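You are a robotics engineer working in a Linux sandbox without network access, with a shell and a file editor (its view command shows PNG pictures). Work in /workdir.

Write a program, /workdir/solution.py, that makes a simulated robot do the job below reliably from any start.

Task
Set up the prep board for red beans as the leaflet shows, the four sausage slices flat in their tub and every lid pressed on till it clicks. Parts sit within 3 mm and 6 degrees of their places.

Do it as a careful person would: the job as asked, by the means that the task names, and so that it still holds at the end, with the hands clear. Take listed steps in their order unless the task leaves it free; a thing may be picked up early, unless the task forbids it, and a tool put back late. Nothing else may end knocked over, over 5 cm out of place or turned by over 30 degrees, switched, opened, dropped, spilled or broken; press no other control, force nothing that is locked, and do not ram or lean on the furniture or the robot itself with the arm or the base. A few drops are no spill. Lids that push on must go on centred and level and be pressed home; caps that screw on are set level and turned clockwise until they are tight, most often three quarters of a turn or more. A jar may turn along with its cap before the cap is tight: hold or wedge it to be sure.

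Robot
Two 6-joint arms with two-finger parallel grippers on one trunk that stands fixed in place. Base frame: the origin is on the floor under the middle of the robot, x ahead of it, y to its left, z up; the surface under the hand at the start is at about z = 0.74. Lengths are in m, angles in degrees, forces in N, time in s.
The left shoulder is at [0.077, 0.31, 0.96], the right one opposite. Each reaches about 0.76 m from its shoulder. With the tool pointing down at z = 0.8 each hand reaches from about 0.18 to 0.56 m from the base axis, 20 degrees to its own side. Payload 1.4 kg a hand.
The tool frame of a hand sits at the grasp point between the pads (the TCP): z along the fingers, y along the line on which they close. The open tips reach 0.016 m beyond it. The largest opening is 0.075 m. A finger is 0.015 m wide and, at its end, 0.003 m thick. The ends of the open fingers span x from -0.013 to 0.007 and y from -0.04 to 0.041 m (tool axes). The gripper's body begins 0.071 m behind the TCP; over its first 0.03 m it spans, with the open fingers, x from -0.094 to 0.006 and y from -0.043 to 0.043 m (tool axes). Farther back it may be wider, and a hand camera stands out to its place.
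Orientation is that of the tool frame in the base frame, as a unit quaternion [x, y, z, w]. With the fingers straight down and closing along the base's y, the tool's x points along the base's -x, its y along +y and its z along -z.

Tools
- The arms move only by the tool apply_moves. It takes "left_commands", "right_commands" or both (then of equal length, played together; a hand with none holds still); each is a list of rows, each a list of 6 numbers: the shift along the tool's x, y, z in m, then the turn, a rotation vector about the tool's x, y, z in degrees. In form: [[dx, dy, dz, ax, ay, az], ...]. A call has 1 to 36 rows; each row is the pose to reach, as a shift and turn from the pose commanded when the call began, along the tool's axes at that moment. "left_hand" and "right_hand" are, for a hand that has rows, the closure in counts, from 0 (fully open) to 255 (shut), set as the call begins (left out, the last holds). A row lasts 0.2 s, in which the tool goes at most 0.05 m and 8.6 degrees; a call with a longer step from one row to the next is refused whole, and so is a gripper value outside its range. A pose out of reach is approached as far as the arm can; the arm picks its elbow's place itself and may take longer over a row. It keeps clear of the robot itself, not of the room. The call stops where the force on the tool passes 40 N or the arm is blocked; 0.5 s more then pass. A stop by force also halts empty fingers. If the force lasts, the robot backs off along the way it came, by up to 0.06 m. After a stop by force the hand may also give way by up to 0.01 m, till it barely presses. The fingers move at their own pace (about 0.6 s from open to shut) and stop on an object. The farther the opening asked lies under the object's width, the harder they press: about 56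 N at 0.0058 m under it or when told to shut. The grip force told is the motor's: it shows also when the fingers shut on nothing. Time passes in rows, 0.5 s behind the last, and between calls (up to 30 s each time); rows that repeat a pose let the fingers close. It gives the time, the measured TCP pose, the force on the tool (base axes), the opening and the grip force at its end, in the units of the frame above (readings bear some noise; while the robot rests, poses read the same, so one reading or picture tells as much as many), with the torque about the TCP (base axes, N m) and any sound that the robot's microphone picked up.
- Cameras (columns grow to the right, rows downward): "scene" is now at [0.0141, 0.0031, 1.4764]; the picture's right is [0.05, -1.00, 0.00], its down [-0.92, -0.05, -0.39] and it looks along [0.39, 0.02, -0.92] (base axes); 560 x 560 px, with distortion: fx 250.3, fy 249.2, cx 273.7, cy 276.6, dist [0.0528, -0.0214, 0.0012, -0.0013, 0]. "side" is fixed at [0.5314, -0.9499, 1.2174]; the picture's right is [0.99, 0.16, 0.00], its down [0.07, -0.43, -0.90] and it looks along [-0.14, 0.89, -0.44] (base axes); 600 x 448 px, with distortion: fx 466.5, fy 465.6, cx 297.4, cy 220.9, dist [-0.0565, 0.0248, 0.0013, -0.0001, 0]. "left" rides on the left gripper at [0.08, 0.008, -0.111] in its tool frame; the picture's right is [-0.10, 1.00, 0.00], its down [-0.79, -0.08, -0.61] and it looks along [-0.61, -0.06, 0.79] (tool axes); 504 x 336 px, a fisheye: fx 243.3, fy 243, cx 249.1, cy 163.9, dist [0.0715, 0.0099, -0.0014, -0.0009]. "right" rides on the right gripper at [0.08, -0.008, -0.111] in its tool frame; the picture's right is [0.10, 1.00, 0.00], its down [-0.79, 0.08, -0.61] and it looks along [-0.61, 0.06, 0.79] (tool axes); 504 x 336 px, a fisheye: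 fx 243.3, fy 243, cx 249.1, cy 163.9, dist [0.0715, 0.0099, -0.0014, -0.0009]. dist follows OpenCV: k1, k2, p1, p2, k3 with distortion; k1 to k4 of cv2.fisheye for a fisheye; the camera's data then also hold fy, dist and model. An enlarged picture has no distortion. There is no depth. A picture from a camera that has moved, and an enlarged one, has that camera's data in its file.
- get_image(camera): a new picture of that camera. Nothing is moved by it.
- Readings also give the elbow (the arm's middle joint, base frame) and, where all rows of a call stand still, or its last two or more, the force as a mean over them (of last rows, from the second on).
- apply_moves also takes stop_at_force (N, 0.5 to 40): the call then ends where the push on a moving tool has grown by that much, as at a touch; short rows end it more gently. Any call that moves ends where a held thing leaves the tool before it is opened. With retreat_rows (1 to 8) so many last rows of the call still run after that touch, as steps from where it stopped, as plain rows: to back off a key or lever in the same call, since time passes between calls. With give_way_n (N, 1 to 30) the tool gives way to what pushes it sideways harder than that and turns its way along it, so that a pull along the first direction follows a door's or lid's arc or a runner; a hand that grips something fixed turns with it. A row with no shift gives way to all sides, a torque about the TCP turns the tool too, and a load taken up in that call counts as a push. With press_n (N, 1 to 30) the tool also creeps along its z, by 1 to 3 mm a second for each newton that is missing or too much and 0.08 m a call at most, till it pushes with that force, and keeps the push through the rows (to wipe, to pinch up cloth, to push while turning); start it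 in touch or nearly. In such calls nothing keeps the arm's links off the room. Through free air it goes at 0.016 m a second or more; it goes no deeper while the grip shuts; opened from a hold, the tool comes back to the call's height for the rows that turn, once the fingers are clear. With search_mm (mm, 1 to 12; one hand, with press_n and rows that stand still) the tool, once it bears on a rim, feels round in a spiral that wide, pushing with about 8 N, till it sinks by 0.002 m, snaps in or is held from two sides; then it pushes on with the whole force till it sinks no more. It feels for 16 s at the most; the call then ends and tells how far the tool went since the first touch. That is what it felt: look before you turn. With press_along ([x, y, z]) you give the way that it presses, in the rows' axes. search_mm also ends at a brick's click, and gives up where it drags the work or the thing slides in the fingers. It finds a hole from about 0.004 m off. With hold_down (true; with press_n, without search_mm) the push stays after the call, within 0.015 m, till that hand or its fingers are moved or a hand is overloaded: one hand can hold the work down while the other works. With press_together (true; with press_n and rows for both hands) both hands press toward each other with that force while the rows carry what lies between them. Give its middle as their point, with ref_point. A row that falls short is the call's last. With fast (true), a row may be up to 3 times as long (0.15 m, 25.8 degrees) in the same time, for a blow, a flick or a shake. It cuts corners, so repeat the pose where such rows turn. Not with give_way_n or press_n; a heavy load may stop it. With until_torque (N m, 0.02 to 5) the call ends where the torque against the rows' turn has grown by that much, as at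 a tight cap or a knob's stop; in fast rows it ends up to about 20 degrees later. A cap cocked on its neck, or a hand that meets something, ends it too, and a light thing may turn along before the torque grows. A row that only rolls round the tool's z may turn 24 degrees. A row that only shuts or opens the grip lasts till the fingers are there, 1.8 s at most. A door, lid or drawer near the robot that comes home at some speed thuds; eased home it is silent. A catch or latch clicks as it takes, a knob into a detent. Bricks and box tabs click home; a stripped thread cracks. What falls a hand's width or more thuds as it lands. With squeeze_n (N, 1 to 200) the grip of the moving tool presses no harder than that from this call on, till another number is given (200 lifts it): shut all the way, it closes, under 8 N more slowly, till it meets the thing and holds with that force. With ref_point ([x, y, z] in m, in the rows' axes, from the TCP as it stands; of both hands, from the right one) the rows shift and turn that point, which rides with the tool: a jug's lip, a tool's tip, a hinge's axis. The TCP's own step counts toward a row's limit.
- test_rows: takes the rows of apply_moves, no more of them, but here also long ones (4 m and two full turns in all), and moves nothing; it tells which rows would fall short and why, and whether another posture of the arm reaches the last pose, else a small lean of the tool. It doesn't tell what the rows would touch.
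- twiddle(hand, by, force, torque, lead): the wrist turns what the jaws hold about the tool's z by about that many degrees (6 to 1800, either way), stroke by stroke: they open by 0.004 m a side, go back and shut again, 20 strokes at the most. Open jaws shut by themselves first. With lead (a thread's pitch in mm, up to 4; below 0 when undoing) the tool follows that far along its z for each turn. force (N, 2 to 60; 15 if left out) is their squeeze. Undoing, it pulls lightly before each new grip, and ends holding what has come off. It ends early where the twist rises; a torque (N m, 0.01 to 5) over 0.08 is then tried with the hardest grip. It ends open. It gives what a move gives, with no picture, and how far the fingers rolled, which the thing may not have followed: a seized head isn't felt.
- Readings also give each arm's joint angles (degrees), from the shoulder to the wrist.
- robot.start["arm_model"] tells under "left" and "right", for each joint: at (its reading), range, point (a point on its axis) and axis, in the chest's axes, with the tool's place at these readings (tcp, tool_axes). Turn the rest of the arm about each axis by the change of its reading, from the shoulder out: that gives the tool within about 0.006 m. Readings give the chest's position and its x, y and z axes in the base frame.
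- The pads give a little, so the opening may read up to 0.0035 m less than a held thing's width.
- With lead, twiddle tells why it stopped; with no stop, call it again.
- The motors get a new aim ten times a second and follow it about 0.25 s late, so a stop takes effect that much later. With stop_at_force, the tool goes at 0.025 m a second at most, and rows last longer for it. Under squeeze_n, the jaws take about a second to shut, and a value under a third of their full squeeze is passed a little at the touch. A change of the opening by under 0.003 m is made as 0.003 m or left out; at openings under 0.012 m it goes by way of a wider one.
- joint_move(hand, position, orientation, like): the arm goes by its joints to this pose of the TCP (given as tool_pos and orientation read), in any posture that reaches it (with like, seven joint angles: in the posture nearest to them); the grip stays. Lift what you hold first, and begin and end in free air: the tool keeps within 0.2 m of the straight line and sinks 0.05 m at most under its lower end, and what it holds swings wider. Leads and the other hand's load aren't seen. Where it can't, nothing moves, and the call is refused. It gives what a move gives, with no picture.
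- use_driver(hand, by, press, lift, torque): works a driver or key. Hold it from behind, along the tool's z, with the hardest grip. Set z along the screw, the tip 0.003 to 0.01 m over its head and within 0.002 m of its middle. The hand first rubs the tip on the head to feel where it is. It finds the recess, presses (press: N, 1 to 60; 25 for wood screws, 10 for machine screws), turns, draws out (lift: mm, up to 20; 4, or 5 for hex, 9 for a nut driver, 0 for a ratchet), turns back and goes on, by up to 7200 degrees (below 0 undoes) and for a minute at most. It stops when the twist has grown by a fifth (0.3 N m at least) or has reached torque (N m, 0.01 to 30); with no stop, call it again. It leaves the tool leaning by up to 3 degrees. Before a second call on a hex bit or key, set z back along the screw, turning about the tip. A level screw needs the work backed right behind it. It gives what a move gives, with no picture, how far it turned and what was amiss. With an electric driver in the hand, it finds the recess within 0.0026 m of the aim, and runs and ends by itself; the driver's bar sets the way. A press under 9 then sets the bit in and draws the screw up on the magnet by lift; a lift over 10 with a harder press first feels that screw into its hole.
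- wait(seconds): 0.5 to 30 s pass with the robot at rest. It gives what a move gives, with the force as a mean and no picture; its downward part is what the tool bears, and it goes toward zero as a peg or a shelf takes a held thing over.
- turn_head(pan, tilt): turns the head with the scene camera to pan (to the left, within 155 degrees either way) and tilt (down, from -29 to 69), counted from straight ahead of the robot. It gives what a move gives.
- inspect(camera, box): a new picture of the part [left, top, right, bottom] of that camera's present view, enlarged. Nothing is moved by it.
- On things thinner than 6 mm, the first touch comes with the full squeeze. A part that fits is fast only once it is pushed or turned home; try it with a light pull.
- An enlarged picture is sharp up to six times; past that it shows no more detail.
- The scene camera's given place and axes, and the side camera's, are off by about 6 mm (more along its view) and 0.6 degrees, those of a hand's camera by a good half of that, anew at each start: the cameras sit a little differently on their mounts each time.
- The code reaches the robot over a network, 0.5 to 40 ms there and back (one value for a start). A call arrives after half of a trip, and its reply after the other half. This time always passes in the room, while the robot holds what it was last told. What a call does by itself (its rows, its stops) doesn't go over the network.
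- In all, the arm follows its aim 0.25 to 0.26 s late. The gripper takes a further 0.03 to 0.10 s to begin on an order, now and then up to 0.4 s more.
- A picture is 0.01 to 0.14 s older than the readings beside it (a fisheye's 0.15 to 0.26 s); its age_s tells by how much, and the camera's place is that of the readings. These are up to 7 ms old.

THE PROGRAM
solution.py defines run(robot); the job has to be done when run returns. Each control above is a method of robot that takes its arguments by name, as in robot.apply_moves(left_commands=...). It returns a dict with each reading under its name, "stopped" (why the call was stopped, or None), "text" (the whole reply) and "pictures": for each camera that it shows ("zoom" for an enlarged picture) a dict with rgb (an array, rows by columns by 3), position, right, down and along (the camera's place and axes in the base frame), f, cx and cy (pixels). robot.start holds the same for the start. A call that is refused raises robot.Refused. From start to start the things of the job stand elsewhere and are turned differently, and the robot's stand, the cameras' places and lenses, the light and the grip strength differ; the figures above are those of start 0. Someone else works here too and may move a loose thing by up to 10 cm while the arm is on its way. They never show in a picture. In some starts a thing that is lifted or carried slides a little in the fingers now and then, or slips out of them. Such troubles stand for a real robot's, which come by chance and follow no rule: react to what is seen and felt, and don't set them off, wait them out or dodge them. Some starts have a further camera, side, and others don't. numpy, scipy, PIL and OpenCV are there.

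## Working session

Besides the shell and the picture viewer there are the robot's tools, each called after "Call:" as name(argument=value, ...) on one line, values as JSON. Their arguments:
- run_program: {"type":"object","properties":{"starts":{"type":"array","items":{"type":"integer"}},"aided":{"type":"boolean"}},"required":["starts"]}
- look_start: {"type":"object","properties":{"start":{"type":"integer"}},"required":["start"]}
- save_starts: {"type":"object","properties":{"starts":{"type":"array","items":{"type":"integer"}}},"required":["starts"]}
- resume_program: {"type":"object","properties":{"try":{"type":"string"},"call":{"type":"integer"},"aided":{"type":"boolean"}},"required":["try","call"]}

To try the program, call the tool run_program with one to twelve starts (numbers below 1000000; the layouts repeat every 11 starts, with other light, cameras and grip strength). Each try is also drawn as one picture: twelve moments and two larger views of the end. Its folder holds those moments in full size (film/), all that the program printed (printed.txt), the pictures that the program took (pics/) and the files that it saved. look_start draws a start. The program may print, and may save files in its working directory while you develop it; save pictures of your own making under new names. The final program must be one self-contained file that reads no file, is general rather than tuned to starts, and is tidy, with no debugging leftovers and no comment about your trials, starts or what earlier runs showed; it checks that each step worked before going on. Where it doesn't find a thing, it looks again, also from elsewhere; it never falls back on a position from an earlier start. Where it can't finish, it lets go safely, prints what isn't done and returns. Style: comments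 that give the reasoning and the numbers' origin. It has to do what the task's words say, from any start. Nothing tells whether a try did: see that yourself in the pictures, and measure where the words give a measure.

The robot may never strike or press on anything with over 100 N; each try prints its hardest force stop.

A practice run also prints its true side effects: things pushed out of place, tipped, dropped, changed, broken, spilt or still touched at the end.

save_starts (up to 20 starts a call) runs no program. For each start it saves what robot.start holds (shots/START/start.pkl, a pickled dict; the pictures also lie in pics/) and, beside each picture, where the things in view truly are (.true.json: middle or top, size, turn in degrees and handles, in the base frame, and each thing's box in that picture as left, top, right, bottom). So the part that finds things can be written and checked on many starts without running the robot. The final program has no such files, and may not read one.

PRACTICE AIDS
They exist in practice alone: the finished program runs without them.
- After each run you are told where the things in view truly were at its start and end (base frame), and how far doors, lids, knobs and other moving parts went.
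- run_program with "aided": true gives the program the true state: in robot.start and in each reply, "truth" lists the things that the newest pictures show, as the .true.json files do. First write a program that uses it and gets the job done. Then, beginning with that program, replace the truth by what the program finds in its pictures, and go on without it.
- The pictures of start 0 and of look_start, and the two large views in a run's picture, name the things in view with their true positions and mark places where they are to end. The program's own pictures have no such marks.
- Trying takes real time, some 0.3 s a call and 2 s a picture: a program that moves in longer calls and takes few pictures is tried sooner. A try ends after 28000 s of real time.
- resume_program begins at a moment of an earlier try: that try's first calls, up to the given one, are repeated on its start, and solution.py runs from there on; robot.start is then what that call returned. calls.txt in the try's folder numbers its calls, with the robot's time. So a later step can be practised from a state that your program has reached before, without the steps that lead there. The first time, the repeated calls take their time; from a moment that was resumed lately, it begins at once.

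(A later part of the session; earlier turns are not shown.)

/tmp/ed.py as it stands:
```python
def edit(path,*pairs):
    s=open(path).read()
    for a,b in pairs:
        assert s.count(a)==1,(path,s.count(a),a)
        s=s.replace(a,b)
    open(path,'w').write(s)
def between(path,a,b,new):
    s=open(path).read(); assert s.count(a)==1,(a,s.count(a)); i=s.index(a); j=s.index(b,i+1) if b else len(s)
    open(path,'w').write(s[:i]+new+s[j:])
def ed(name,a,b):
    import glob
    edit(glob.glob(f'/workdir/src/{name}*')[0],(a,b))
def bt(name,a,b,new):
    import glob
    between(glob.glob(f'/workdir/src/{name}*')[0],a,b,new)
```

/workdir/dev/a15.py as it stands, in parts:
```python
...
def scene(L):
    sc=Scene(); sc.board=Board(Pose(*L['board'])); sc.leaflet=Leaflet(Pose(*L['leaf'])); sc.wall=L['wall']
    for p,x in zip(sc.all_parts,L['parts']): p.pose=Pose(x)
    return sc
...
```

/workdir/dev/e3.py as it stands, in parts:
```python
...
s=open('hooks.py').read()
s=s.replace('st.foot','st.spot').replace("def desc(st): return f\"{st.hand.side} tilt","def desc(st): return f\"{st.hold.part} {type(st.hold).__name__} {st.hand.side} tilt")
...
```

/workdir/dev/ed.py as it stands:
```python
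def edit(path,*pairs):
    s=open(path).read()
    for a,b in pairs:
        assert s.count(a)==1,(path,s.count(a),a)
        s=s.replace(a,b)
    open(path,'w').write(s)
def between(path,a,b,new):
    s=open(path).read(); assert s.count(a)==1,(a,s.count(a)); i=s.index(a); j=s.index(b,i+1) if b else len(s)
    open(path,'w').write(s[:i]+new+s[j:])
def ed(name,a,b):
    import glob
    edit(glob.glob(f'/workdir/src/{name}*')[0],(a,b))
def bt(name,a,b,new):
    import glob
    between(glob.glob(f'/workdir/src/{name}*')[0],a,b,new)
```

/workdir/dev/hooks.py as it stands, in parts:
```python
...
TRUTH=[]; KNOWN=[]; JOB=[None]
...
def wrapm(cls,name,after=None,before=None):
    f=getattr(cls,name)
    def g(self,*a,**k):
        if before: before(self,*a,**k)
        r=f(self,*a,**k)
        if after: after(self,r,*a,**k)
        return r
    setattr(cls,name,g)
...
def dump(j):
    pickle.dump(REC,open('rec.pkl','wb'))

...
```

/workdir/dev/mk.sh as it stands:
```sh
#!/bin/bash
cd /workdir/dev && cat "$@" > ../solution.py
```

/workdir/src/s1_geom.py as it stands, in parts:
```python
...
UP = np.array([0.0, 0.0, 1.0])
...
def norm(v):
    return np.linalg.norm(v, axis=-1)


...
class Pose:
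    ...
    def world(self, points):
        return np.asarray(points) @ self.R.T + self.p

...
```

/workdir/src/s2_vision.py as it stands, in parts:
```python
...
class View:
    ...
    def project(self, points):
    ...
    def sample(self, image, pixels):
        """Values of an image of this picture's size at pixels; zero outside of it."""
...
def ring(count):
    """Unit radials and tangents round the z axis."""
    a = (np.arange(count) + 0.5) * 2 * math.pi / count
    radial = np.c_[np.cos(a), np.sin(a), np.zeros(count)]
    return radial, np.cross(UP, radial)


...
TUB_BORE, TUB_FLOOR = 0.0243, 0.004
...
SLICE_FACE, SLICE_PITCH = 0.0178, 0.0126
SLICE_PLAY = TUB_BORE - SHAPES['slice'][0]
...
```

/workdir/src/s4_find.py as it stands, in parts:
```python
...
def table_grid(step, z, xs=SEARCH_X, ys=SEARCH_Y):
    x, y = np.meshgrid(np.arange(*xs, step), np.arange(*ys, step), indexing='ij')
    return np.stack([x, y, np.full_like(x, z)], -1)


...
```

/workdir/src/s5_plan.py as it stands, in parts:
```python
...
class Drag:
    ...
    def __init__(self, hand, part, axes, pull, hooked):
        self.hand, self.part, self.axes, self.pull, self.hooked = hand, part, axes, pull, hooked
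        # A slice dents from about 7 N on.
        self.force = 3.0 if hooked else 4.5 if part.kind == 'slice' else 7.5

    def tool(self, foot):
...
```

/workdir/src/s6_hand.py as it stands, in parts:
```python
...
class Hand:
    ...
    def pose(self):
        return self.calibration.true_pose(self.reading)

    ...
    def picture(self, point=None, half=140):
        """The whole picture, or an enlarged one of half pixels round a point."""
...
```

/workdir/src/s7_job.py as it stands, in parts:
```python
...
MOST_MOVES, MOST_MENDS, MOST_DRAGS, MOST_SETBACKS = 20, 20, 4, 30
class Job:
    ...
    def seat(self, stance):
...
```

```bash
cd /workdir/dev; python - <<'EOF'
from ed import *
ed('s5',"        self.force = 3.0 if hooked else 4.5 if part.kind == 'slice' else 7.5\n","        self.force = 4 if hooked or part.kind == 'slice' else 7.5\n")
EOF
./mk.sh ../src/s*.py; python tidy.py; cp -r ../src ../src_bak11; sed -n 132,156p ../src/s2_vision.py; grep -n "def find_slice" -A42 ../src/s4_find.py; grep -n "def see_stack" -A28 ../src/s4_find.py; grep -h "PEEK\|DROPPED" ../runs/05[123]*/log.txt | cut -c1-200 | head -80
```

```text
unused import numpy
unused def run
unused arg edges eye
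unused arg crossing grow
['    """The prep board. Its pose is that of the middle of its top face; x runs', 'def run(robot):']
    a, b = (low - origin) / direction, (high - origin) / direction
    return np.minimum(a, b), np.maximum(a, b)


# Radius, height and the radius of the rounded edges, measured in enlarged pictures.
SHAPES = {
    'tub': (0.0267, 0.060, 0.001), 'jar': (0.0178, 0.056, 0.001),
    'lid': (0.0301, 0.014, 0.0012), 'slice': (0.0188, 0.012, 0.0012),
    'plate': (0.075, 0.010, 0.0),
}
TUB_BORE, TUB_FLOOR = 0.0243, 0.004
# A slice's pale face is ringed by its dark skin. In a stack, each takes up a little more than its height.
SLICE_FACE, SLICE_PITCH = 0.0178, 0.0126
SLICE_PLAY = TUB_BORE - SHAPES['slice'][0]
PLATE_FLOOR = 0.004
RAISED_Z = TABLE_Z + 0.0065  # between the plate's floor and a recess's
# How far a lid reaches down over its tub's rim, lying loose and pressed home.
LID_RESTING, LID_HOME = 0.0055, 0.008
# A jar's label covers 141 degrees of it, between 21 and 34.5 mm up; its cap begins at 42 mm.
LABEL_ARC, LABEL_RADIUS, CAP_FROM = 141, 0.0188, 0.042


class Part:
    """A round thing. Its pose is that of the middle of its underside."""

268:def find_slice(view, tub, count):
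269-    """Looks down into the tub for the top one of so many slices.
270-
271-    Returns about what share of its face's edge shows, and how far off the tub's axis it lies."""
272-    offsets = table_grid(0.00025, 0, *[(-0.006, 0.0061)] * 2).reshape(-1, 3)
273-    offsets, radial = offsets[norm(offsets) < SLICE_PLAY + 0.0006], ring(48)[0]
274-    rims = tub.pose.p + UP * (TUB_FLOOR + count * SLICE_PITCH) + offsets[:, None] + radial * SLICE_FACE
275-    face, skin = (view.sample(view.tones, view.project(rims + radial * out))[..., 0] for out in (-0.0005, 0.0005))
276-    share = np.clip((face - skin) / 0.8, 0, 1).mean(1)
277-    best = (share > share.max() - 0.05) & (norm(offsets - offsets[share.argmax()]) < 0.0012)
278-    return share.max(), norm(offsets[best].mean(0))
279-
280-
281-def clash(a, b, eye):
282-    """Whether two candidates can't both be there: they overlap, or one would hide the other."""
283-    low, high = sorted((a, b), key=lambda part: part.spot[2])
284-    apart = norm((a.middle - b.middle)[:2])
285-    if apart < low.radius + 0.01 and high.spot[2] > low.spot[2] + 2 * low.rise - 0.007:
286-        return False  # The one lies on the other.
287-    if apart < sum(min(part.radius, part.height / 2) if part.fallen else part.radius for part in (a, b)) - 0.008:
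288-        return True
289-    for front, back in ((a, b), (b, a)):
290-        crown = back.middle + UP * back.rise
291-        enter, leave = front.crossing(crown[None], unit(eye - crown)[None], -0.008 * (front.kind == 'slice'))
292-        if leave[0] > max(enter[0], 0):
293-            return True
294-    return False
295-
296-
297-class Scene:
298-    """What is known of the table: the things, each with its pose and the covariance of that."""
299-
300-    def __init__(self):
301-        tubs, jars = Board.ROWS['tub'][3], Board.ROWS['jar'][3]
302-        self.tubs = [Part('tub', colour, None) for colour in tubs]
303-        self.lids = [Part('lid', colour, None) for colour in tubs]
304-        self.jars = [Part('jar', colour, None) for colour in jars]
305-        self.slices = [Part('slice', 'meat', None) for _ in range(4)]
306-        self.plate = Part('plate', 'white', None)
307-        self.board, self.leaflet, self.wall = None, None, 0.45
308-        self.placed, self.clicked, self.checked = [], [], []
309-        self.scatter = {}  # how far off their tub's axis the slices lie, by their place in the stack
310-
394:    def see_stack(self, view):
395-        """How many slices a view down into their tub shows flat in it. Notes how far off its axis the top one is."""
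396-        # A flat slice on top shows all round, or half round if it is deep down and in shadow.
397-        # At a wrong height, other edges make up less than 0.7 of it.
398-        shares, offsets = zip((0.3, 0.0), *(find_slice(view, self.tubs[-1], n + 1) for n in range(len(self.slices))))
399-        count = int(np.argmax(shares - 0.1 * np.arange(len(shares))))
400-        self.scatter[count] = offsets[count]
401-        return count
402-
403-    def ground(self, spots):
404-        """Of spots on the table those short of the leaflet and the wall, raised onto whatever is there."""
405-        free = spots[:, 1] < self.wall
406-        if self.leaflet:
407-            local = self.leaflet.pose.local(spots)
408-            free &= (local[:, 0] < 0) | (np.abs(local[:, 1]) > Leaflet.HALF_WIDTH)
409-        spots, board = spots[free], self.board
410-        spots[(np.abs(board.pose.local(spots)[:, :2]) < Board.HALF).all(1), 2] = board.pose.p[2]
411-        floors = [(board.seat(part), 0.008) for part in self.tubs + self.jars]
412-        floors += [(part.top, part.radius) for part in self.placed if part.kind != 'slice']
413-        if self.plate.pose is not None:
414-            floors.append((self.plate.pose.p + PLATE_FLOOR * UP, self.plate.radius - 0.01))
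415-        for middle, radius in floors:
416-            spots[norm((spots - middle)[:, :2]) < radius, 2] = middle[2]
417-        return spots
418-
419-    def search(self, view, tidy=False, least=CLEAR_FIND):
420-        """Looks for the parts whose place isn't known. While all is tidy, they stand upright on the table."""
421-        table = table_tone(view)
422-        if self.leaflet:
[124] DROPPED at [0.6, -0.2, 2.1]
[128] PEEK 1 [1.0, 0.26, 0.35, 0.18] [[-1.3, -2.2]] true [[-1, -2]] tub-seat [-0.3, 0.1] eye [-9.0, -17.0, 167.0]
[146] DROPPED at [-2.5, 1.5, -0.2]
[150] PEEK 2 [0.45, 1.0, 0.44, 0.56] [[-1.1, -2.3], [-3.2, 2.3]] true [[-1, -2], [-3, 3]] tub-seat [-0.3, 0.2] eye [-8.0, -17.0, 165.0]
[176] PEEK 2 [0.13, 1.0, 0.38, 0.22] [[1.9, -4.4], [0.2, 0.1]] true [[2, -4], [0, 0]] tub-seat [0.4, -0.0] eye [-11.0, -17.0, 166.0]
[203] PEEK 2 [0.12, 1.0, 0.51, 0.15] [[3.4, -4.3], [2.7, -0.5]] true [[3, -4], [3, -1]] tub-seat [0.3, -0.1] eye [-10.0, -16.0, 165.0]
[230] PEEK 2 [0.12, 1.0, 0.52, 0.14] [[3.4, -4.4], [3.1, -1.2]] true [[3, -4], [3, -1]] tub-seat [0.2, -0.2] eye [-10.0, -18.0, 166.0]
[256] PEEK 2 [0.11, 1.0, 0.51, 0.07] [[3.0, -4.6], [3.1, -2.0]] true [[3, -4], [3, -1]] tub-seat [0.2, -0.2] eye [-10.0, -18.0, 166.0]
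[281] PEEK 2 [0.12, 1.0, 0.49, 0.13] [[2.8, -4.0], [2.9, -1.4]] true [[3, -4], [3, -1]] tub-seat [-0.1, -0.1] eye [-9.0, -16.0, 166.0]
[307] PEEK 2 [0.11, 1.0, 0.51, 0.15] [[2.7, -3.5], [2.8, -1.0]] true [[3, -3], [3, -1]] tub-seat [-0.5, 0.1] eye [-8.0, -17.0, 166.0]
[330] PEEK 2 [0.12, 1.0, 0.59, 0.13] [[1.8, -3.2], [1.9, -0.6]] true [[2, -3], [2, 0]] tub-seat [-0.5, 0.1] eye [-8.0, -17.0, 166.0]
[351] PEEK 2 [0.12, 1.0, 0.62, 0.16] [[1.4, -2.9], [1.5, -0.3]] true [[2, -3], [2, 0]] tub-seat [-0.5, 0.2] eye [-8.0, -16.0, 166.0]
[371] PEEK 2 [0.12, 1.0, 0.61, 0.16] [[1.6, -2.9], [1.7, -0.3]] true [[2, -3], [2, 0]] tub-seat [-0.6, 0.2] eye [-7.0, -17.0, 166.0]
[398] PEEK 2 [0.12, 1.0, 0.67, 0.18] [[0.8, -3.0], [0.9, -0.4]] true [[1, -3], [1, 0]] tub-seat [-0.5, 0.2] eye [-7.0, -17.0, 166.0]
[423] PEEK 2 [0.12, 1.0, 0.63, 0.17] [[1.6, -2.7], [1.8, -0.1]] true [[2, -2], [2, 0]] tub-seat [-0.5, 0.2] eye [-8.0, -17.0, 167.0]
[447] PEEK 2 [0.14, 1.0, 0.61, 0.14] [[2.0, -2.7], [2.1, -0.1]] true [[2, -2], [2, 0]] tub-seat [-0.6, 0.2] eye [-7.0, -18.0, 166.0]
[469] PEEK 2 [0.15, 1.0, 0.6, 0.13] [[2.2, -2.5], [2.3, 0.1]] true [[2, -2], [3, 1]] tub-seat [-0.6, 0.3] eye [-6.0, -18.0, 166.0]
[491] PEEK 2 [0.15, 1.0, 0.54, 0.13] [[2.6, -1.5], [2.7, 1.1]] true [[2, -2], [3, 1]] tub-seat [-0.6, 0.2] eye [-6.0, -19.0, 163.0]
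[514] PEEK 2 [0.15, 1.0, 0.58, 0.14] [[2.8, -1.8], [2.9, 0.8]] true [[3, -2], [3, 2]] tub-seat [-0.5, 0.4] eye [-7.0, -20.0, 165.0]
[88] DROPPED at [-0.3, -3.9, -0.6]
[92] PEEK 1 [1.0, 0.11, 0.16, 0.59] [[-1.0, -4.3]] true [[-1, -4]] tub-seat [0.6, 0.3] eye [-17.0, 6.0, 166.0]
[111] DROPPED at [-3.0, -2.7, -0.1]
[115] PEEK 2 [0.09, 1.0, 0.25, 0.48] [[-1.0, -4.3], [-2.7, -4.2]] true [[-1, -4], [-3, -4]] tub-seat [0.3, 0.2] eye [-18.0, 6.0, 166.0]
[136] PEEK 2 [0.06, 1.0, 0.38, 0.6] [[0.6, -1.2], [-1.1, -1.1]] true [[1, -2], [-1, -1]] tub-seat [0.7, 0.5] eye [-19.0, 6.0, 168.0]
[153] DROPPED at [1.5, 2.5, -1.4]
[157] PEEK 3 [0.07, 0.17, 1.0, 0.57] [[0.6, -1.2], [-0.6, -1.2], [0.9, 3.2]] true [[1, -2], [-1, -1], [1, 3]] tub-seat [0.4, 0.4] eye [-18.0, 3.0, 166.0]
[186] PEEK 3 [0.08, 0.21, 1.0, 0.28] [[1.6, -3.7], [-0.7, -4.4], [1.9, 0.8]] true [[1, -4], [-1, -5], [2, 0]] tub-seat [0.5, -0.2] eye [-19.0, 6.0, 168.0]
[211] PEEK 3 [-0.03, 0.22, 1.0, 0.19] [[2.9, -3.8], [-0.4, -5.1], [3.2, 0.6]] true [[1, -4], [0, -5], [3, 0]] tub-seat [0.4, -0.5] eye [-18.0, 8.0, 167.0]
[239] PEEK 3 [-0.04, 0.27, 1.0, 0.13] [[4.2, -3.3], [0.1, -5.2], [4.5, 1.1]] true [[1, -5], [0, -6], [5, 1]] tub-seat [0.5, -0.6] eye [-18.0, 8.0, 168.0]
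[265] PEEK 3 [-0.05, 0.27, 1.0, 0.14] [[4.2, -3.3], [-0.1, -5.2], [4.5, 1.1]] true [[1, -5], [0, -6], [4, 1]] tub-seat [0.4, -0.6] eye [-19.0, 9.0, 168.0]
[286] PEEK 3 [0.09, 0.27, 1.0, 0.14] [[3.9, -1.8], [-0.5, -4.6], [4.2, 2.6]] true [[1, -4], [-1, -5], [4, 2]] tub-seat [0.4, -0.4] eye [-18.0, 9.0, 185.0]
[303] PEEK 3 [0.06, 0.27, 1.0, 0.19] [[3.7, -1.5], [-0.9, -4.5], [4.0, 3.0]] true [[1, -4], [-1, -5], [4, 3]] tub-seat [0.5, -0.5] eye [-18.0, 10.0, 169.0]
[321] PEEK 3 [-0.01, 0.3, 1.0, 0.17] [[3.5, -1.5], [-1.1, -4.7], [3.8, 2.9]] true [[1, -4], [-1, -5], [4, 3]] tub-seat [0.6, -0.3] eye [-19.0, 10.0, 168.0]
[341] PEEK 3 [-0.03, 0.3, 1.0, 0.17] [[3.3, -1.0], [-1.5, -4.8], [3.6, 3.4]] true [[1, -4], [-1, -5], [4, 3]] tub-seat [0.6, -0.3] eye [-19.0, 9.0, 169.0]
[356] PEEK 3 [-0.01, 0.3, 1.0, 0.19] [[3.1, -0.7], [-1.7, -4.6], [3.4, 3.7]] true [[1, -4], [-1, -4], [4, 4]] tub-seat [0.6, -0.3] eye [-19.0, 9.0, 168.0]
[371] PEEK 3 [-0.02, 0.3, 1.0, 0.18] [[3.2, -0.7], [-1.7, -4.6], [3.5, 3.8]] true [[1, -4], [-1, -4], [4, 4]] tub-seat [0.7, -0.2] eye [-20.0, 9.0, 168.0]
[387] PEEK 3 [-0.01, 0.33, 1.0, 0.21] [[2.9, -0.4], [-2.1, -4.6], [3.2, 4.1]] true [[1, -5], [-2, -5], [4, 3]] tub-seat [0.7, -0.2] eye [-20.0, 9.0, 168.0]
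[403] PEEK 3 [-0.09, 0.34, 1.0, 0.18] [[2.9, -0.3], [-2.1, -4.8], [3.2, 4.1]] true [[1, -5], [-2, -5], [4, 3]] tub-seat [0.8, -0.1] eye [-20.0, 10.0, 169.0]
[419] PEEK 3 [-0.08, 0.34, 1.0, 0.21] [[2.8, -0.3], [-2.1, -4.8], [3.1, 4.2]] true [[0, -5], [-2, -5], [3, 4]] tub-seat [0.9, -0.1] eye [-20.0, 10.0, 169.0]
[437] PEEK 3 [-0.06, 0.34, 1.0, 0.2] [[2.8, -0.2], [-2.1, -4.7], [3.1, 4.2]] true [[0, -5], [-2, -5], [3, 4]] tub-seat [0.9, 0.0] eye [-20.0, 9.0, 169.0]
[455] PEEK 3 [-0.08, 0.34, 1.0, 0.24] [[3.1, -0.6], [-1.6, -4.9], [3.5, 3.9]] true [[0, -5], [-2, -5], [3, 4]] tub-seat [0.6, 0.1] eye [-20.0, 9.0, 167.0]
[473] PEEK 3 [-0.03, 0.34, 1.0, 0.19] [[2.9, -0.4], [-1.7, -4.9], [3.3, 4.0]] true [[0, -4], [-2, -5], [3, 4]] tub-seat [0.6, 0.2] eye [-21.0, 8.0, 168.0]
[492] PEEK 3 [-0.06, 0.33, 1.0, 0.23] [[3.1, -0.5], [-1.7, -4.9], [3.4, 3.9]] true [[0, -4], [-2, -5], [3, 4]] tub-seat [0.6, 0.2] eye [-19.0, 8.0, 169.0]
[508] PEEK 3 [-0.06, 0.33, 1.0, 0.2] [[2.8, -0.2], [-2.1, -4.8], [3.1, 4.2]] true [[0, -4], [-2, -5], [3, 4]] tub-seat [0.9, 0.2] eye [-21.0, 8.0, 170.0]
[93] DROPPED at [0.4, 0.2, 0.6]
[97] PEEK 1 [1.0, 0.25, 0.33, 0.11] [[0.4, 1.1]] true [[0, 1]] tub-seat [0.4, -0.2] eye [-4.0, 22.0, 165.0]
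[133] DROPPED at [-2.9, -0.7, -0.7]
[137] PEEK 2 [0.35, 1.0, 0.47, 0.72] [[0.4, 1.1], [-3.4, 0.5]] true [[0, 1], [-4, 0]] tub-seat [0.4, -0.2] eye [-4.0, 21.0, 164.0]
[163] PEEK 2 [0.09, 1.0, 0.52, 0.58] [[2.7, 0.3], [-1.1, -0.4]] true [[3, 0], [-1, -1]] tub-seat [0.6, -0.1] eye [-4.0, 20.0, 165.0]
[186] PEEK 2 [0.13, 1.0, 0.43, 0.27] [[5.5, 0.1], [1.9, -0.5]] true [[5, -1], [2, -1]] tub-seat [0.6, -0.3] eye [-2.0, 20.0, 164.0]
[211] PEEK 2 [0.09, 1.0, 0.31, 0.16] [[0.9, 6.0], [2.5, -0.6]] true [[5, 0], [2, -1]] tub-seat [0.5, -0.2] eye [-4.0, 22.0, 166.0]
[240] PEEK 2 [0.12, 1.0, 0.33, 0.22] [[-0.1, 5.5], [1.5, 1.0]] true [[4, 1], [1, 1]] tub-seat [-0.0, 0.5] eye [-4.0, 19.0, 166.0]
[260] PEEK 2 [0.12, 1.0, 0.32, 0.2] [[0.8, 5.9], [2.5, 0.4]] true [[5, 0], [2, 0]] tub-seat [0.3, 0.4] eye [-5.0, 20.0, 166.0]
[278] PEEK 2 [0.1, 1.0, 0.31, 0.19] [[0.9, 5.9], [2.6, -0.5]] true [[5, 0], [2, 0]] tub-seat [0.4, 0.2] eye [-3.0, 18.0, 164.0]
[300] PEEK 2 [0.12, 1.0, 0.3, 0.15] [[0.9, 5.9], [2.8, -1.5]] true [[5, -1], [3, -2]] tub-seat [0.5, -0.0] eye [-5.0, 18.0, 165.0]
[318] PEEK 2 [0.12, 1.0, 0.27, 0.12] [[1.0, 5.8], [2.6, -2.0]] true [[5, -1], [2, -2]] tub-seat [0.4, -0.0] eye [-4.0, 19.0, 164.0]
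[334] PEEK 2 [0.12, 1.0, 0.28, 0.1] [[1.0, 6.0], [2.9, -2.1]] true [[5, -2], [3, -3]] tub-seat [0.5, -0.2] eye [-4.0, 20.0, 164.0]
[357] PEEK 2 [0.13, 1.0, 0.26, 0.09] [[1.1, 5.4], [2.5, -2.8]] true [[4, -1], [2, -2]] tub-seat [0.4, 0.2] eye [-4.0, 17.0, 164.0]
[381] PEEK 2 [0.13, 1.0, 0.28, 0.06] [[1.3, 5.8], [2.4, -3.2]] true [[4, -2], [2, -3]] tub-seat [-0.2, -0.2] eye [-3.0, 17.0, 165.0]
[408] PEEK 2 [0.11, 1.0, 0.26, 0.05] [[0.8, 6.0], [2.1, -3.5]] true [[4, -2], [2, -4]] tub-seat [-0.3, -0.4] eye [-5.0, 20.0, 166.0]
[433] PEEK 2 [0.14, 1.0, 0.3, 0.03] [[1.0, 5.9], [2.5, -3.9]] true [[4, -3], [2, -4]] tub-seat [-0.2, -0.5] eye [-3.0, 19.0, 182.0]
[457] PEEK 2 [0.12, 1.0, 0.25, 0.03] [[1.2, 5.8], [2.7, -3.9]] true [[4, -3], [3, -4]] tub-seat [-0.0, -0.5] eye [-3.0, 22.0, 165.0]
[480] PEEK 2 [0.1, 1.0, 0.24, 0.03] [[0.9, 5.9], [2.4, -3.8]] true [[4, -3], [2, -4]] tub-seat [-0.1, -0.5] eye [-3.0, 21.0, 165.0]
[501] PEEK 2 [0.12, 1.0, 0.21, 0.02] [[1.3, 5.9], [1.9, -3.9]] true [[3, -3], [2, -4]] tub-seat [-0.6, -0.5] eye [-2.0, 20.0, 166.0]
[521] PEEK 2 [0.13, 1.0, 0.22, 0.06] [[1.1, 5.9], [1.5, -3.9]] true [[3, -2], [1, -4]] tub-seat [-0.6, -0.4] eye [-3.0, 22.0, 166.0]
[90] DROPPED at [-3.1, 0.9, 1.4]
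[94] PEEK 1 [1.0, 0.25, 0.16, -0.11] [[-3.4, 0.4]] true [[-3, 1]] tub-seat [-0.2, 0.3] eye [14.0, -35.0, 163.0]
[111] DROPPED at [0.4, -0.0, -0.1]
[115] PEEK 2 [0.06, 1.0, 0.46, 0.02] [[-3.4, 0.4], [0.2, -1.2]] true [[-3, 1], [0, -1]] tub-seat [-0.2, 0.4] eye [12.0, -35.0, 162.0]
[141] PEEK 2 [0.09, 1.0, 0.46, 0.28] [[-4.1, 3.0], [-0.5, 1.4]] true [[-5, 2], [-1, 1]] tub-seat [-0.5, 0.3] eye [13.0, -35.0, 163.0]
[167] PEEK 2 [0.07, 1.0, 0.48, 0.19] [[-4.4, 3.4], [-1.0, 1.9]] true [[-4, 3], [-1, 2]] tub-seat [-0.5, 0.3] eye [13.0, -34.0, 164.0]
[192] PEEK 2 [0.08, 1.0, 0.49, 0.13] [[-4.0, 3.7], [-0.9, 2.5]] true [[-4, 3], [-1, 3]] tub-seat [-0.4, 0.3] eye [14.0, -34.0, 164.0]
[220] PEEK 2 [0.08, 1.0, 0.48, 0.03] [[-3.7, 4.1], [-1.0, 3.3]] true [[-4, 3], [-1, 3]] tub-seat [-0.4, 0.3] eye [14.0, -33.0, 164.0]
[244] PEEK 2 [0.07, 1.0, 0.48, 0.1] [[-2.0, 3.8], [0.8, 3.0]] true [[-2, 3], [1, 3]] tub-seat [-0.4, -0.5] eye [13.0, -30.0, 165.0]
[269] PEEK 2 [0.1, 1.0, 0.39, 0.25] [[-2.0, 2.6], [0.8, 1.8]] true [[-2, 1], [1, 1]] tub-seat [-0.2, -0.4] eye [13.0, -31.0, 164.0]
[291] PEEK 2 [0.07, 1.0, 0.45, 0.11] [[-1.0, 1.6], [1.7, 0.8]] true [[-2, 1], [1, 0]] tub-seat [-0.1, -0.5] eye [15.0, -32.0, 165.0]
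[308] DROPPED at [0.5, 0.5, 0.1]
[312] PEEK 3 [-0.07, 0.07, 1.0, 0.28] [[-1.0, 1.6], [1.7, 0.8], [0.3, 0.1]] true [[-2, 1], [1, 0], [0, 0]] tub-seat [-0.1, -0.4] eye [14.0, -33.0, 164.0]
[328] DROPPED at [-0.6, 3.1, 2.0]
[332] PEEK 4 [-0.04, 0.06, 0.22, 1.0] [[-1.0, 1.6], [1.7, 0.8], [0.4, -0.1], [-0.5, 2.6]] true [[-2, 1], [1, 0], [0, 0], [-1, 2]] tub-seat [-0.0, -0.5] eye [14.0, -34.0, 165.0]
```

```bash
cd /workdir/dev; cat x18.py | head -60; head -30 h10.py; ls -la drops.pkl held.pkl
```

```text
# only the red tub and the slices; some dropped off; extra nudges on 2- and 3-stacks; ends by raising
LIMIT[:]=[560,1250]
_RN=np.random.default_rng(); _K=[_RN.integers(4)]
_fi=Job.fill_in; _carrying=Hand.carrying
def fill_in(self,stance):
    if len(self.scene.stack)==_K[0]:
        off=rot_z(_RN.uniform(0,6.28))@(.0038,0,0); log('OFF',r1(off*1e3)); tub=self.scene.tubs[-1]
        Hand.carrying=lambda h,st,spot:_carrying(h,st,tub.top+off)
    try: _fi(self,stance)
    finally: Hand.carrying=_carrying
Job.fill_in=fill_in
def nudge(self,start,shift,force):
    mode=_RN.integers(3); k=0 if mode==2 else 1
    lead, felt, origin = UP * 0.003, 0.0, None
    self.settle(start.shifted(lead), 0.001, CREEP)
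    free = self.force[2]; tr=[]
    def note():
        d=(self.pose.world(self.business_end)-start.world(self.business_end))*1e3; tr.append(f'({d[0]:.1f},{d[1]:.1f},{d[2]:.1f}|{self.force[2]-free:.1f})')
    for _ in range(30):
        self.send([self.command_for(start.shifted(lead), -k*np.clip(felt + 0.8, 0, force) * UP)], pace=CREEP); note()
        felt, tips = self.force[2] - free, self.pose.world(self.business_end)
        if felt > force / 2:
            origin = tips if origin is None else origin
            left = shift - (tips - origin) * (1, 1, 0)
            if left @ unit(shift) < 0.0004 or lead @ unit(shift) > norm(shift) + 0.004:
                break
            lead = lead + at_most(left, 0.001)
        lead[2] = max(-0.004-.004*(1-k), lead[2] - np.clip(0.0003 * (force - felt), -0.001, 0.0007))
    if mode==0:
        here = self.pose
        for rise in (0.001, 0.006):
            self.send([self.command_for(here.shifted(UP * rise))], pace=CREEP); note()
    else:
        self.send([self.command.shifted(UP*.012)],pace=.012); note()
    log('NUDGED mode',mode,' '.join(tr)); _M[0]=mode
Hand.nudge=nudge; _M=[0]
_ns=Job.nudge_stack
def nudge_stack(self,st,middle,shift):
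    n=len(self.scene.stack); b=self.scene.stack[-1].copy(); _ns(self,st,middle,shift); d=self.scene.stack[min(n,len(self.scene.stack))-1]-b; u=unit(shift)
    log('RESULT n',n,'mode',_M[0],'tilt',round(st.hold.tilt/DEG),'rel',round(wrap(direction(shift)-st.heading)/DEG),'want',r1(norm(shift)*1e3),'got',r1(d@u*1e3),r1(d@np.cross(UP,u)*1e3),'err_fw',r1((d-shift)@rot_z(st.heading)[:,0]*1e3))
Job.nudge_stack=nudge_stack
_cs=Job.centre_stack
def centre_stack(self,top):
    ok=_cs(self,top); log('CENTRED',len(self.scene.stack),ok)
    if len(self.scene.stack) in (2,3):
        for i in range(3):
            st=plan_touch(self.hands,self.scene,top,self.out)
            if not st: log('NO STANCE'); break
            m=enclose(self.scene.stack)[0]
            shift=-m if norm(m)>.0012 else rot_z(_RN.uniform(0,6.28))[:,0]*.002
            if i==2 and norm(m)<=.0012: break
            self.nudge_stack(st,m,shift)
        ok=_cs(self,top); log('CENTRED',len(self.scene.stack),ok)
    return ok
Job.centre_stack=centre_stack
_run=run
def run(robot):
    Job.tidy_up=lambda j,f=Job.tidy_up:(j.mends.update({l:MOST_MENDS for l in j.scene.lids+j.scene.jars+j.scene.tubs[:3]}),f(j))[1]
    def pending(j,f=Job.pending):
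        for p in j.scene.tubs[:3]+j.scene.lids+j.scene.jars: j.moves[p]=MOST_MOVES
from lib import *
import re
for d in sorted(glob.glob('/workdir/runs/0[34]*')+glob.glob('/workdir/runs/053*')):
    try: L=open(d+'/log.txt').read()
    except Exception: continue
    ns=[int(m) for m in re.findall(r'\[(\d+)\] +examined sausage slice',L)][:1]
    lv=[4]*len(ns)
    if '053' in d: continue
    if not ns: continue
    for st in views(d.split('/')[-1]):
        if st['n'] in ns:
            h,v,sc,f=restore(st); tub=sc.tubs[-1]
            sh=[find_slice(v,tub,n+1) for n in range(4)]
            print(d[-11:],'slant',round(math.acos(unit(v.pose.p-tub.top)[2])/DEG),[round(float(a),2) for a,b in sh],round(sh[3][1]*1e3,1),'count',sc.see_stack(v),flush=True)
-rw-r--r-- 1 agent agent    142163 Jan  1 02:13 drops.pkl
-rw-r--r-- 1 agent agent 128490972 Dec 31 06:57 held.pkl
```

```bash
cd /workdir/dev; sed -n 60,80p x18.py; cat > x22.py <<'EOF'
# only the red tub and the slices; records where each slice is before its release and after; ends by raising
LIMIT[:]=[260,900]
DR=[]
def _tr(j):
    t=[t for t in TRUTH if t['name']=='sausage tub']
    if not t: return None,[]
    c=np.array(t[0]['centre'])
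    S=[(np.array(s['centre'])-c,s.get('tilt')) for s in TRUTH if s['name']=='thick sausage slice' and norm(np.array(s['centre'])[:2]-c[:2])<.012]
    return c,sorted(S,key=lambda a:a[0][2])
_lg=Job.let_go
def let_go(j,st):
    h=st.hand; p=h.held
    if p.kind=='slice' and st.for_good:
        tub=j.scene.tubs[-1]
        v=h.picture(tub.top,100); c,S=_tr(j)
        tool=h.pose
        DR.append(dict(level=len([q for q in j.scene.placed if q.kind=='slice'])+1,heading=st.heading,tilt=st.hold.tilt,side=h.side,bite=st.hold.bite,est=(tool@h.in_hand).world(UP*.006)-tub.top,true=S[-1] if S else None,w=h.opening,in_hand=(h.in_hand.p,h.in_hand.R),tool=(tool.p-tub.top,tool.R),n=N[0],rgb=v.rgb))
        _lg(j,st)
        DR[-1]['after']=h.pose.p-tool.p; DR[-1]['w2']=h.opening
    else: _lg(j,st)
Job.let_go=let_go
def _vec(view,tub,count):
    offsets = table_grid(0.00025, 0, *[(-0.006, 0.0061)] * 2).reshape(-1, 3)
    offsets, radial = offsets[norm(offsets) < SLICE_PLAY + 0.0006], ring(48)[0]
    rims = tub.pose.p + UP * (TUB_FLOOR + count * SLICE_PITCH) + offsets[:, None] + radial * SLICE_FACE
    face, skin = (view.sample(view.tones, view.project(rims + radial * out))[..., 0] for out in (-0.0005, 0.0005))
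    share = np.clip((face - skin) / 0.8, 0, 1).mean(1)
    best = (share > share.max() - 0.05) & (norm(offsets - offsets[share.argmax()]) < 0.0012)
    return offsets[best].mean(0)
def _ss2(sc,n,v):
    if DR and n==DR[-1]['level']:
        DR[-1]['seen']=_vec(v,sc.tubs[-1],n); DR[-1]['landed']=_tr(None)[1]; DR[-1]['tub']=sc.tubs[-1].pose.p-sc.board.seat(sc.tubs[-1])
    pickle.dump(DR,open('drops.pkl','wb'))
wrapm(Scene,'see_stack',_ss2)
_run=run
def run(robot):
    Job.tidy_up=lambda j,f=Job.tidy_up:(j.mends.update({l:MOST_MENDS for l in j.scene.lids+j.scene.jars+j.scene.tubs[:3]}),f(j))[1]
    def pending(j,f=Job.pending):
        for p in j.scene.tubs[:3]+j.scene.lids+j.scene.jars: j.moves[p]=MOST_MOVES
        r=f(j)
        if not r: raise SystemExit('slices over')
        return r
    Job.pending=pending
    _run(robot)
    raise SystemExit('over')
EOF
./mk.sh ../src/s*.py hooks.py x22.py
```

```text
        for p in j.scene.tubs[:3]+j.scene.lids+j.scene.jars: j.moves[p]=MOST_MOVES
        return f(j)
    Job.pending=pending; Job.report=lambda j:None
    _run(robot)
    raise SystemExit('experiment over')
```

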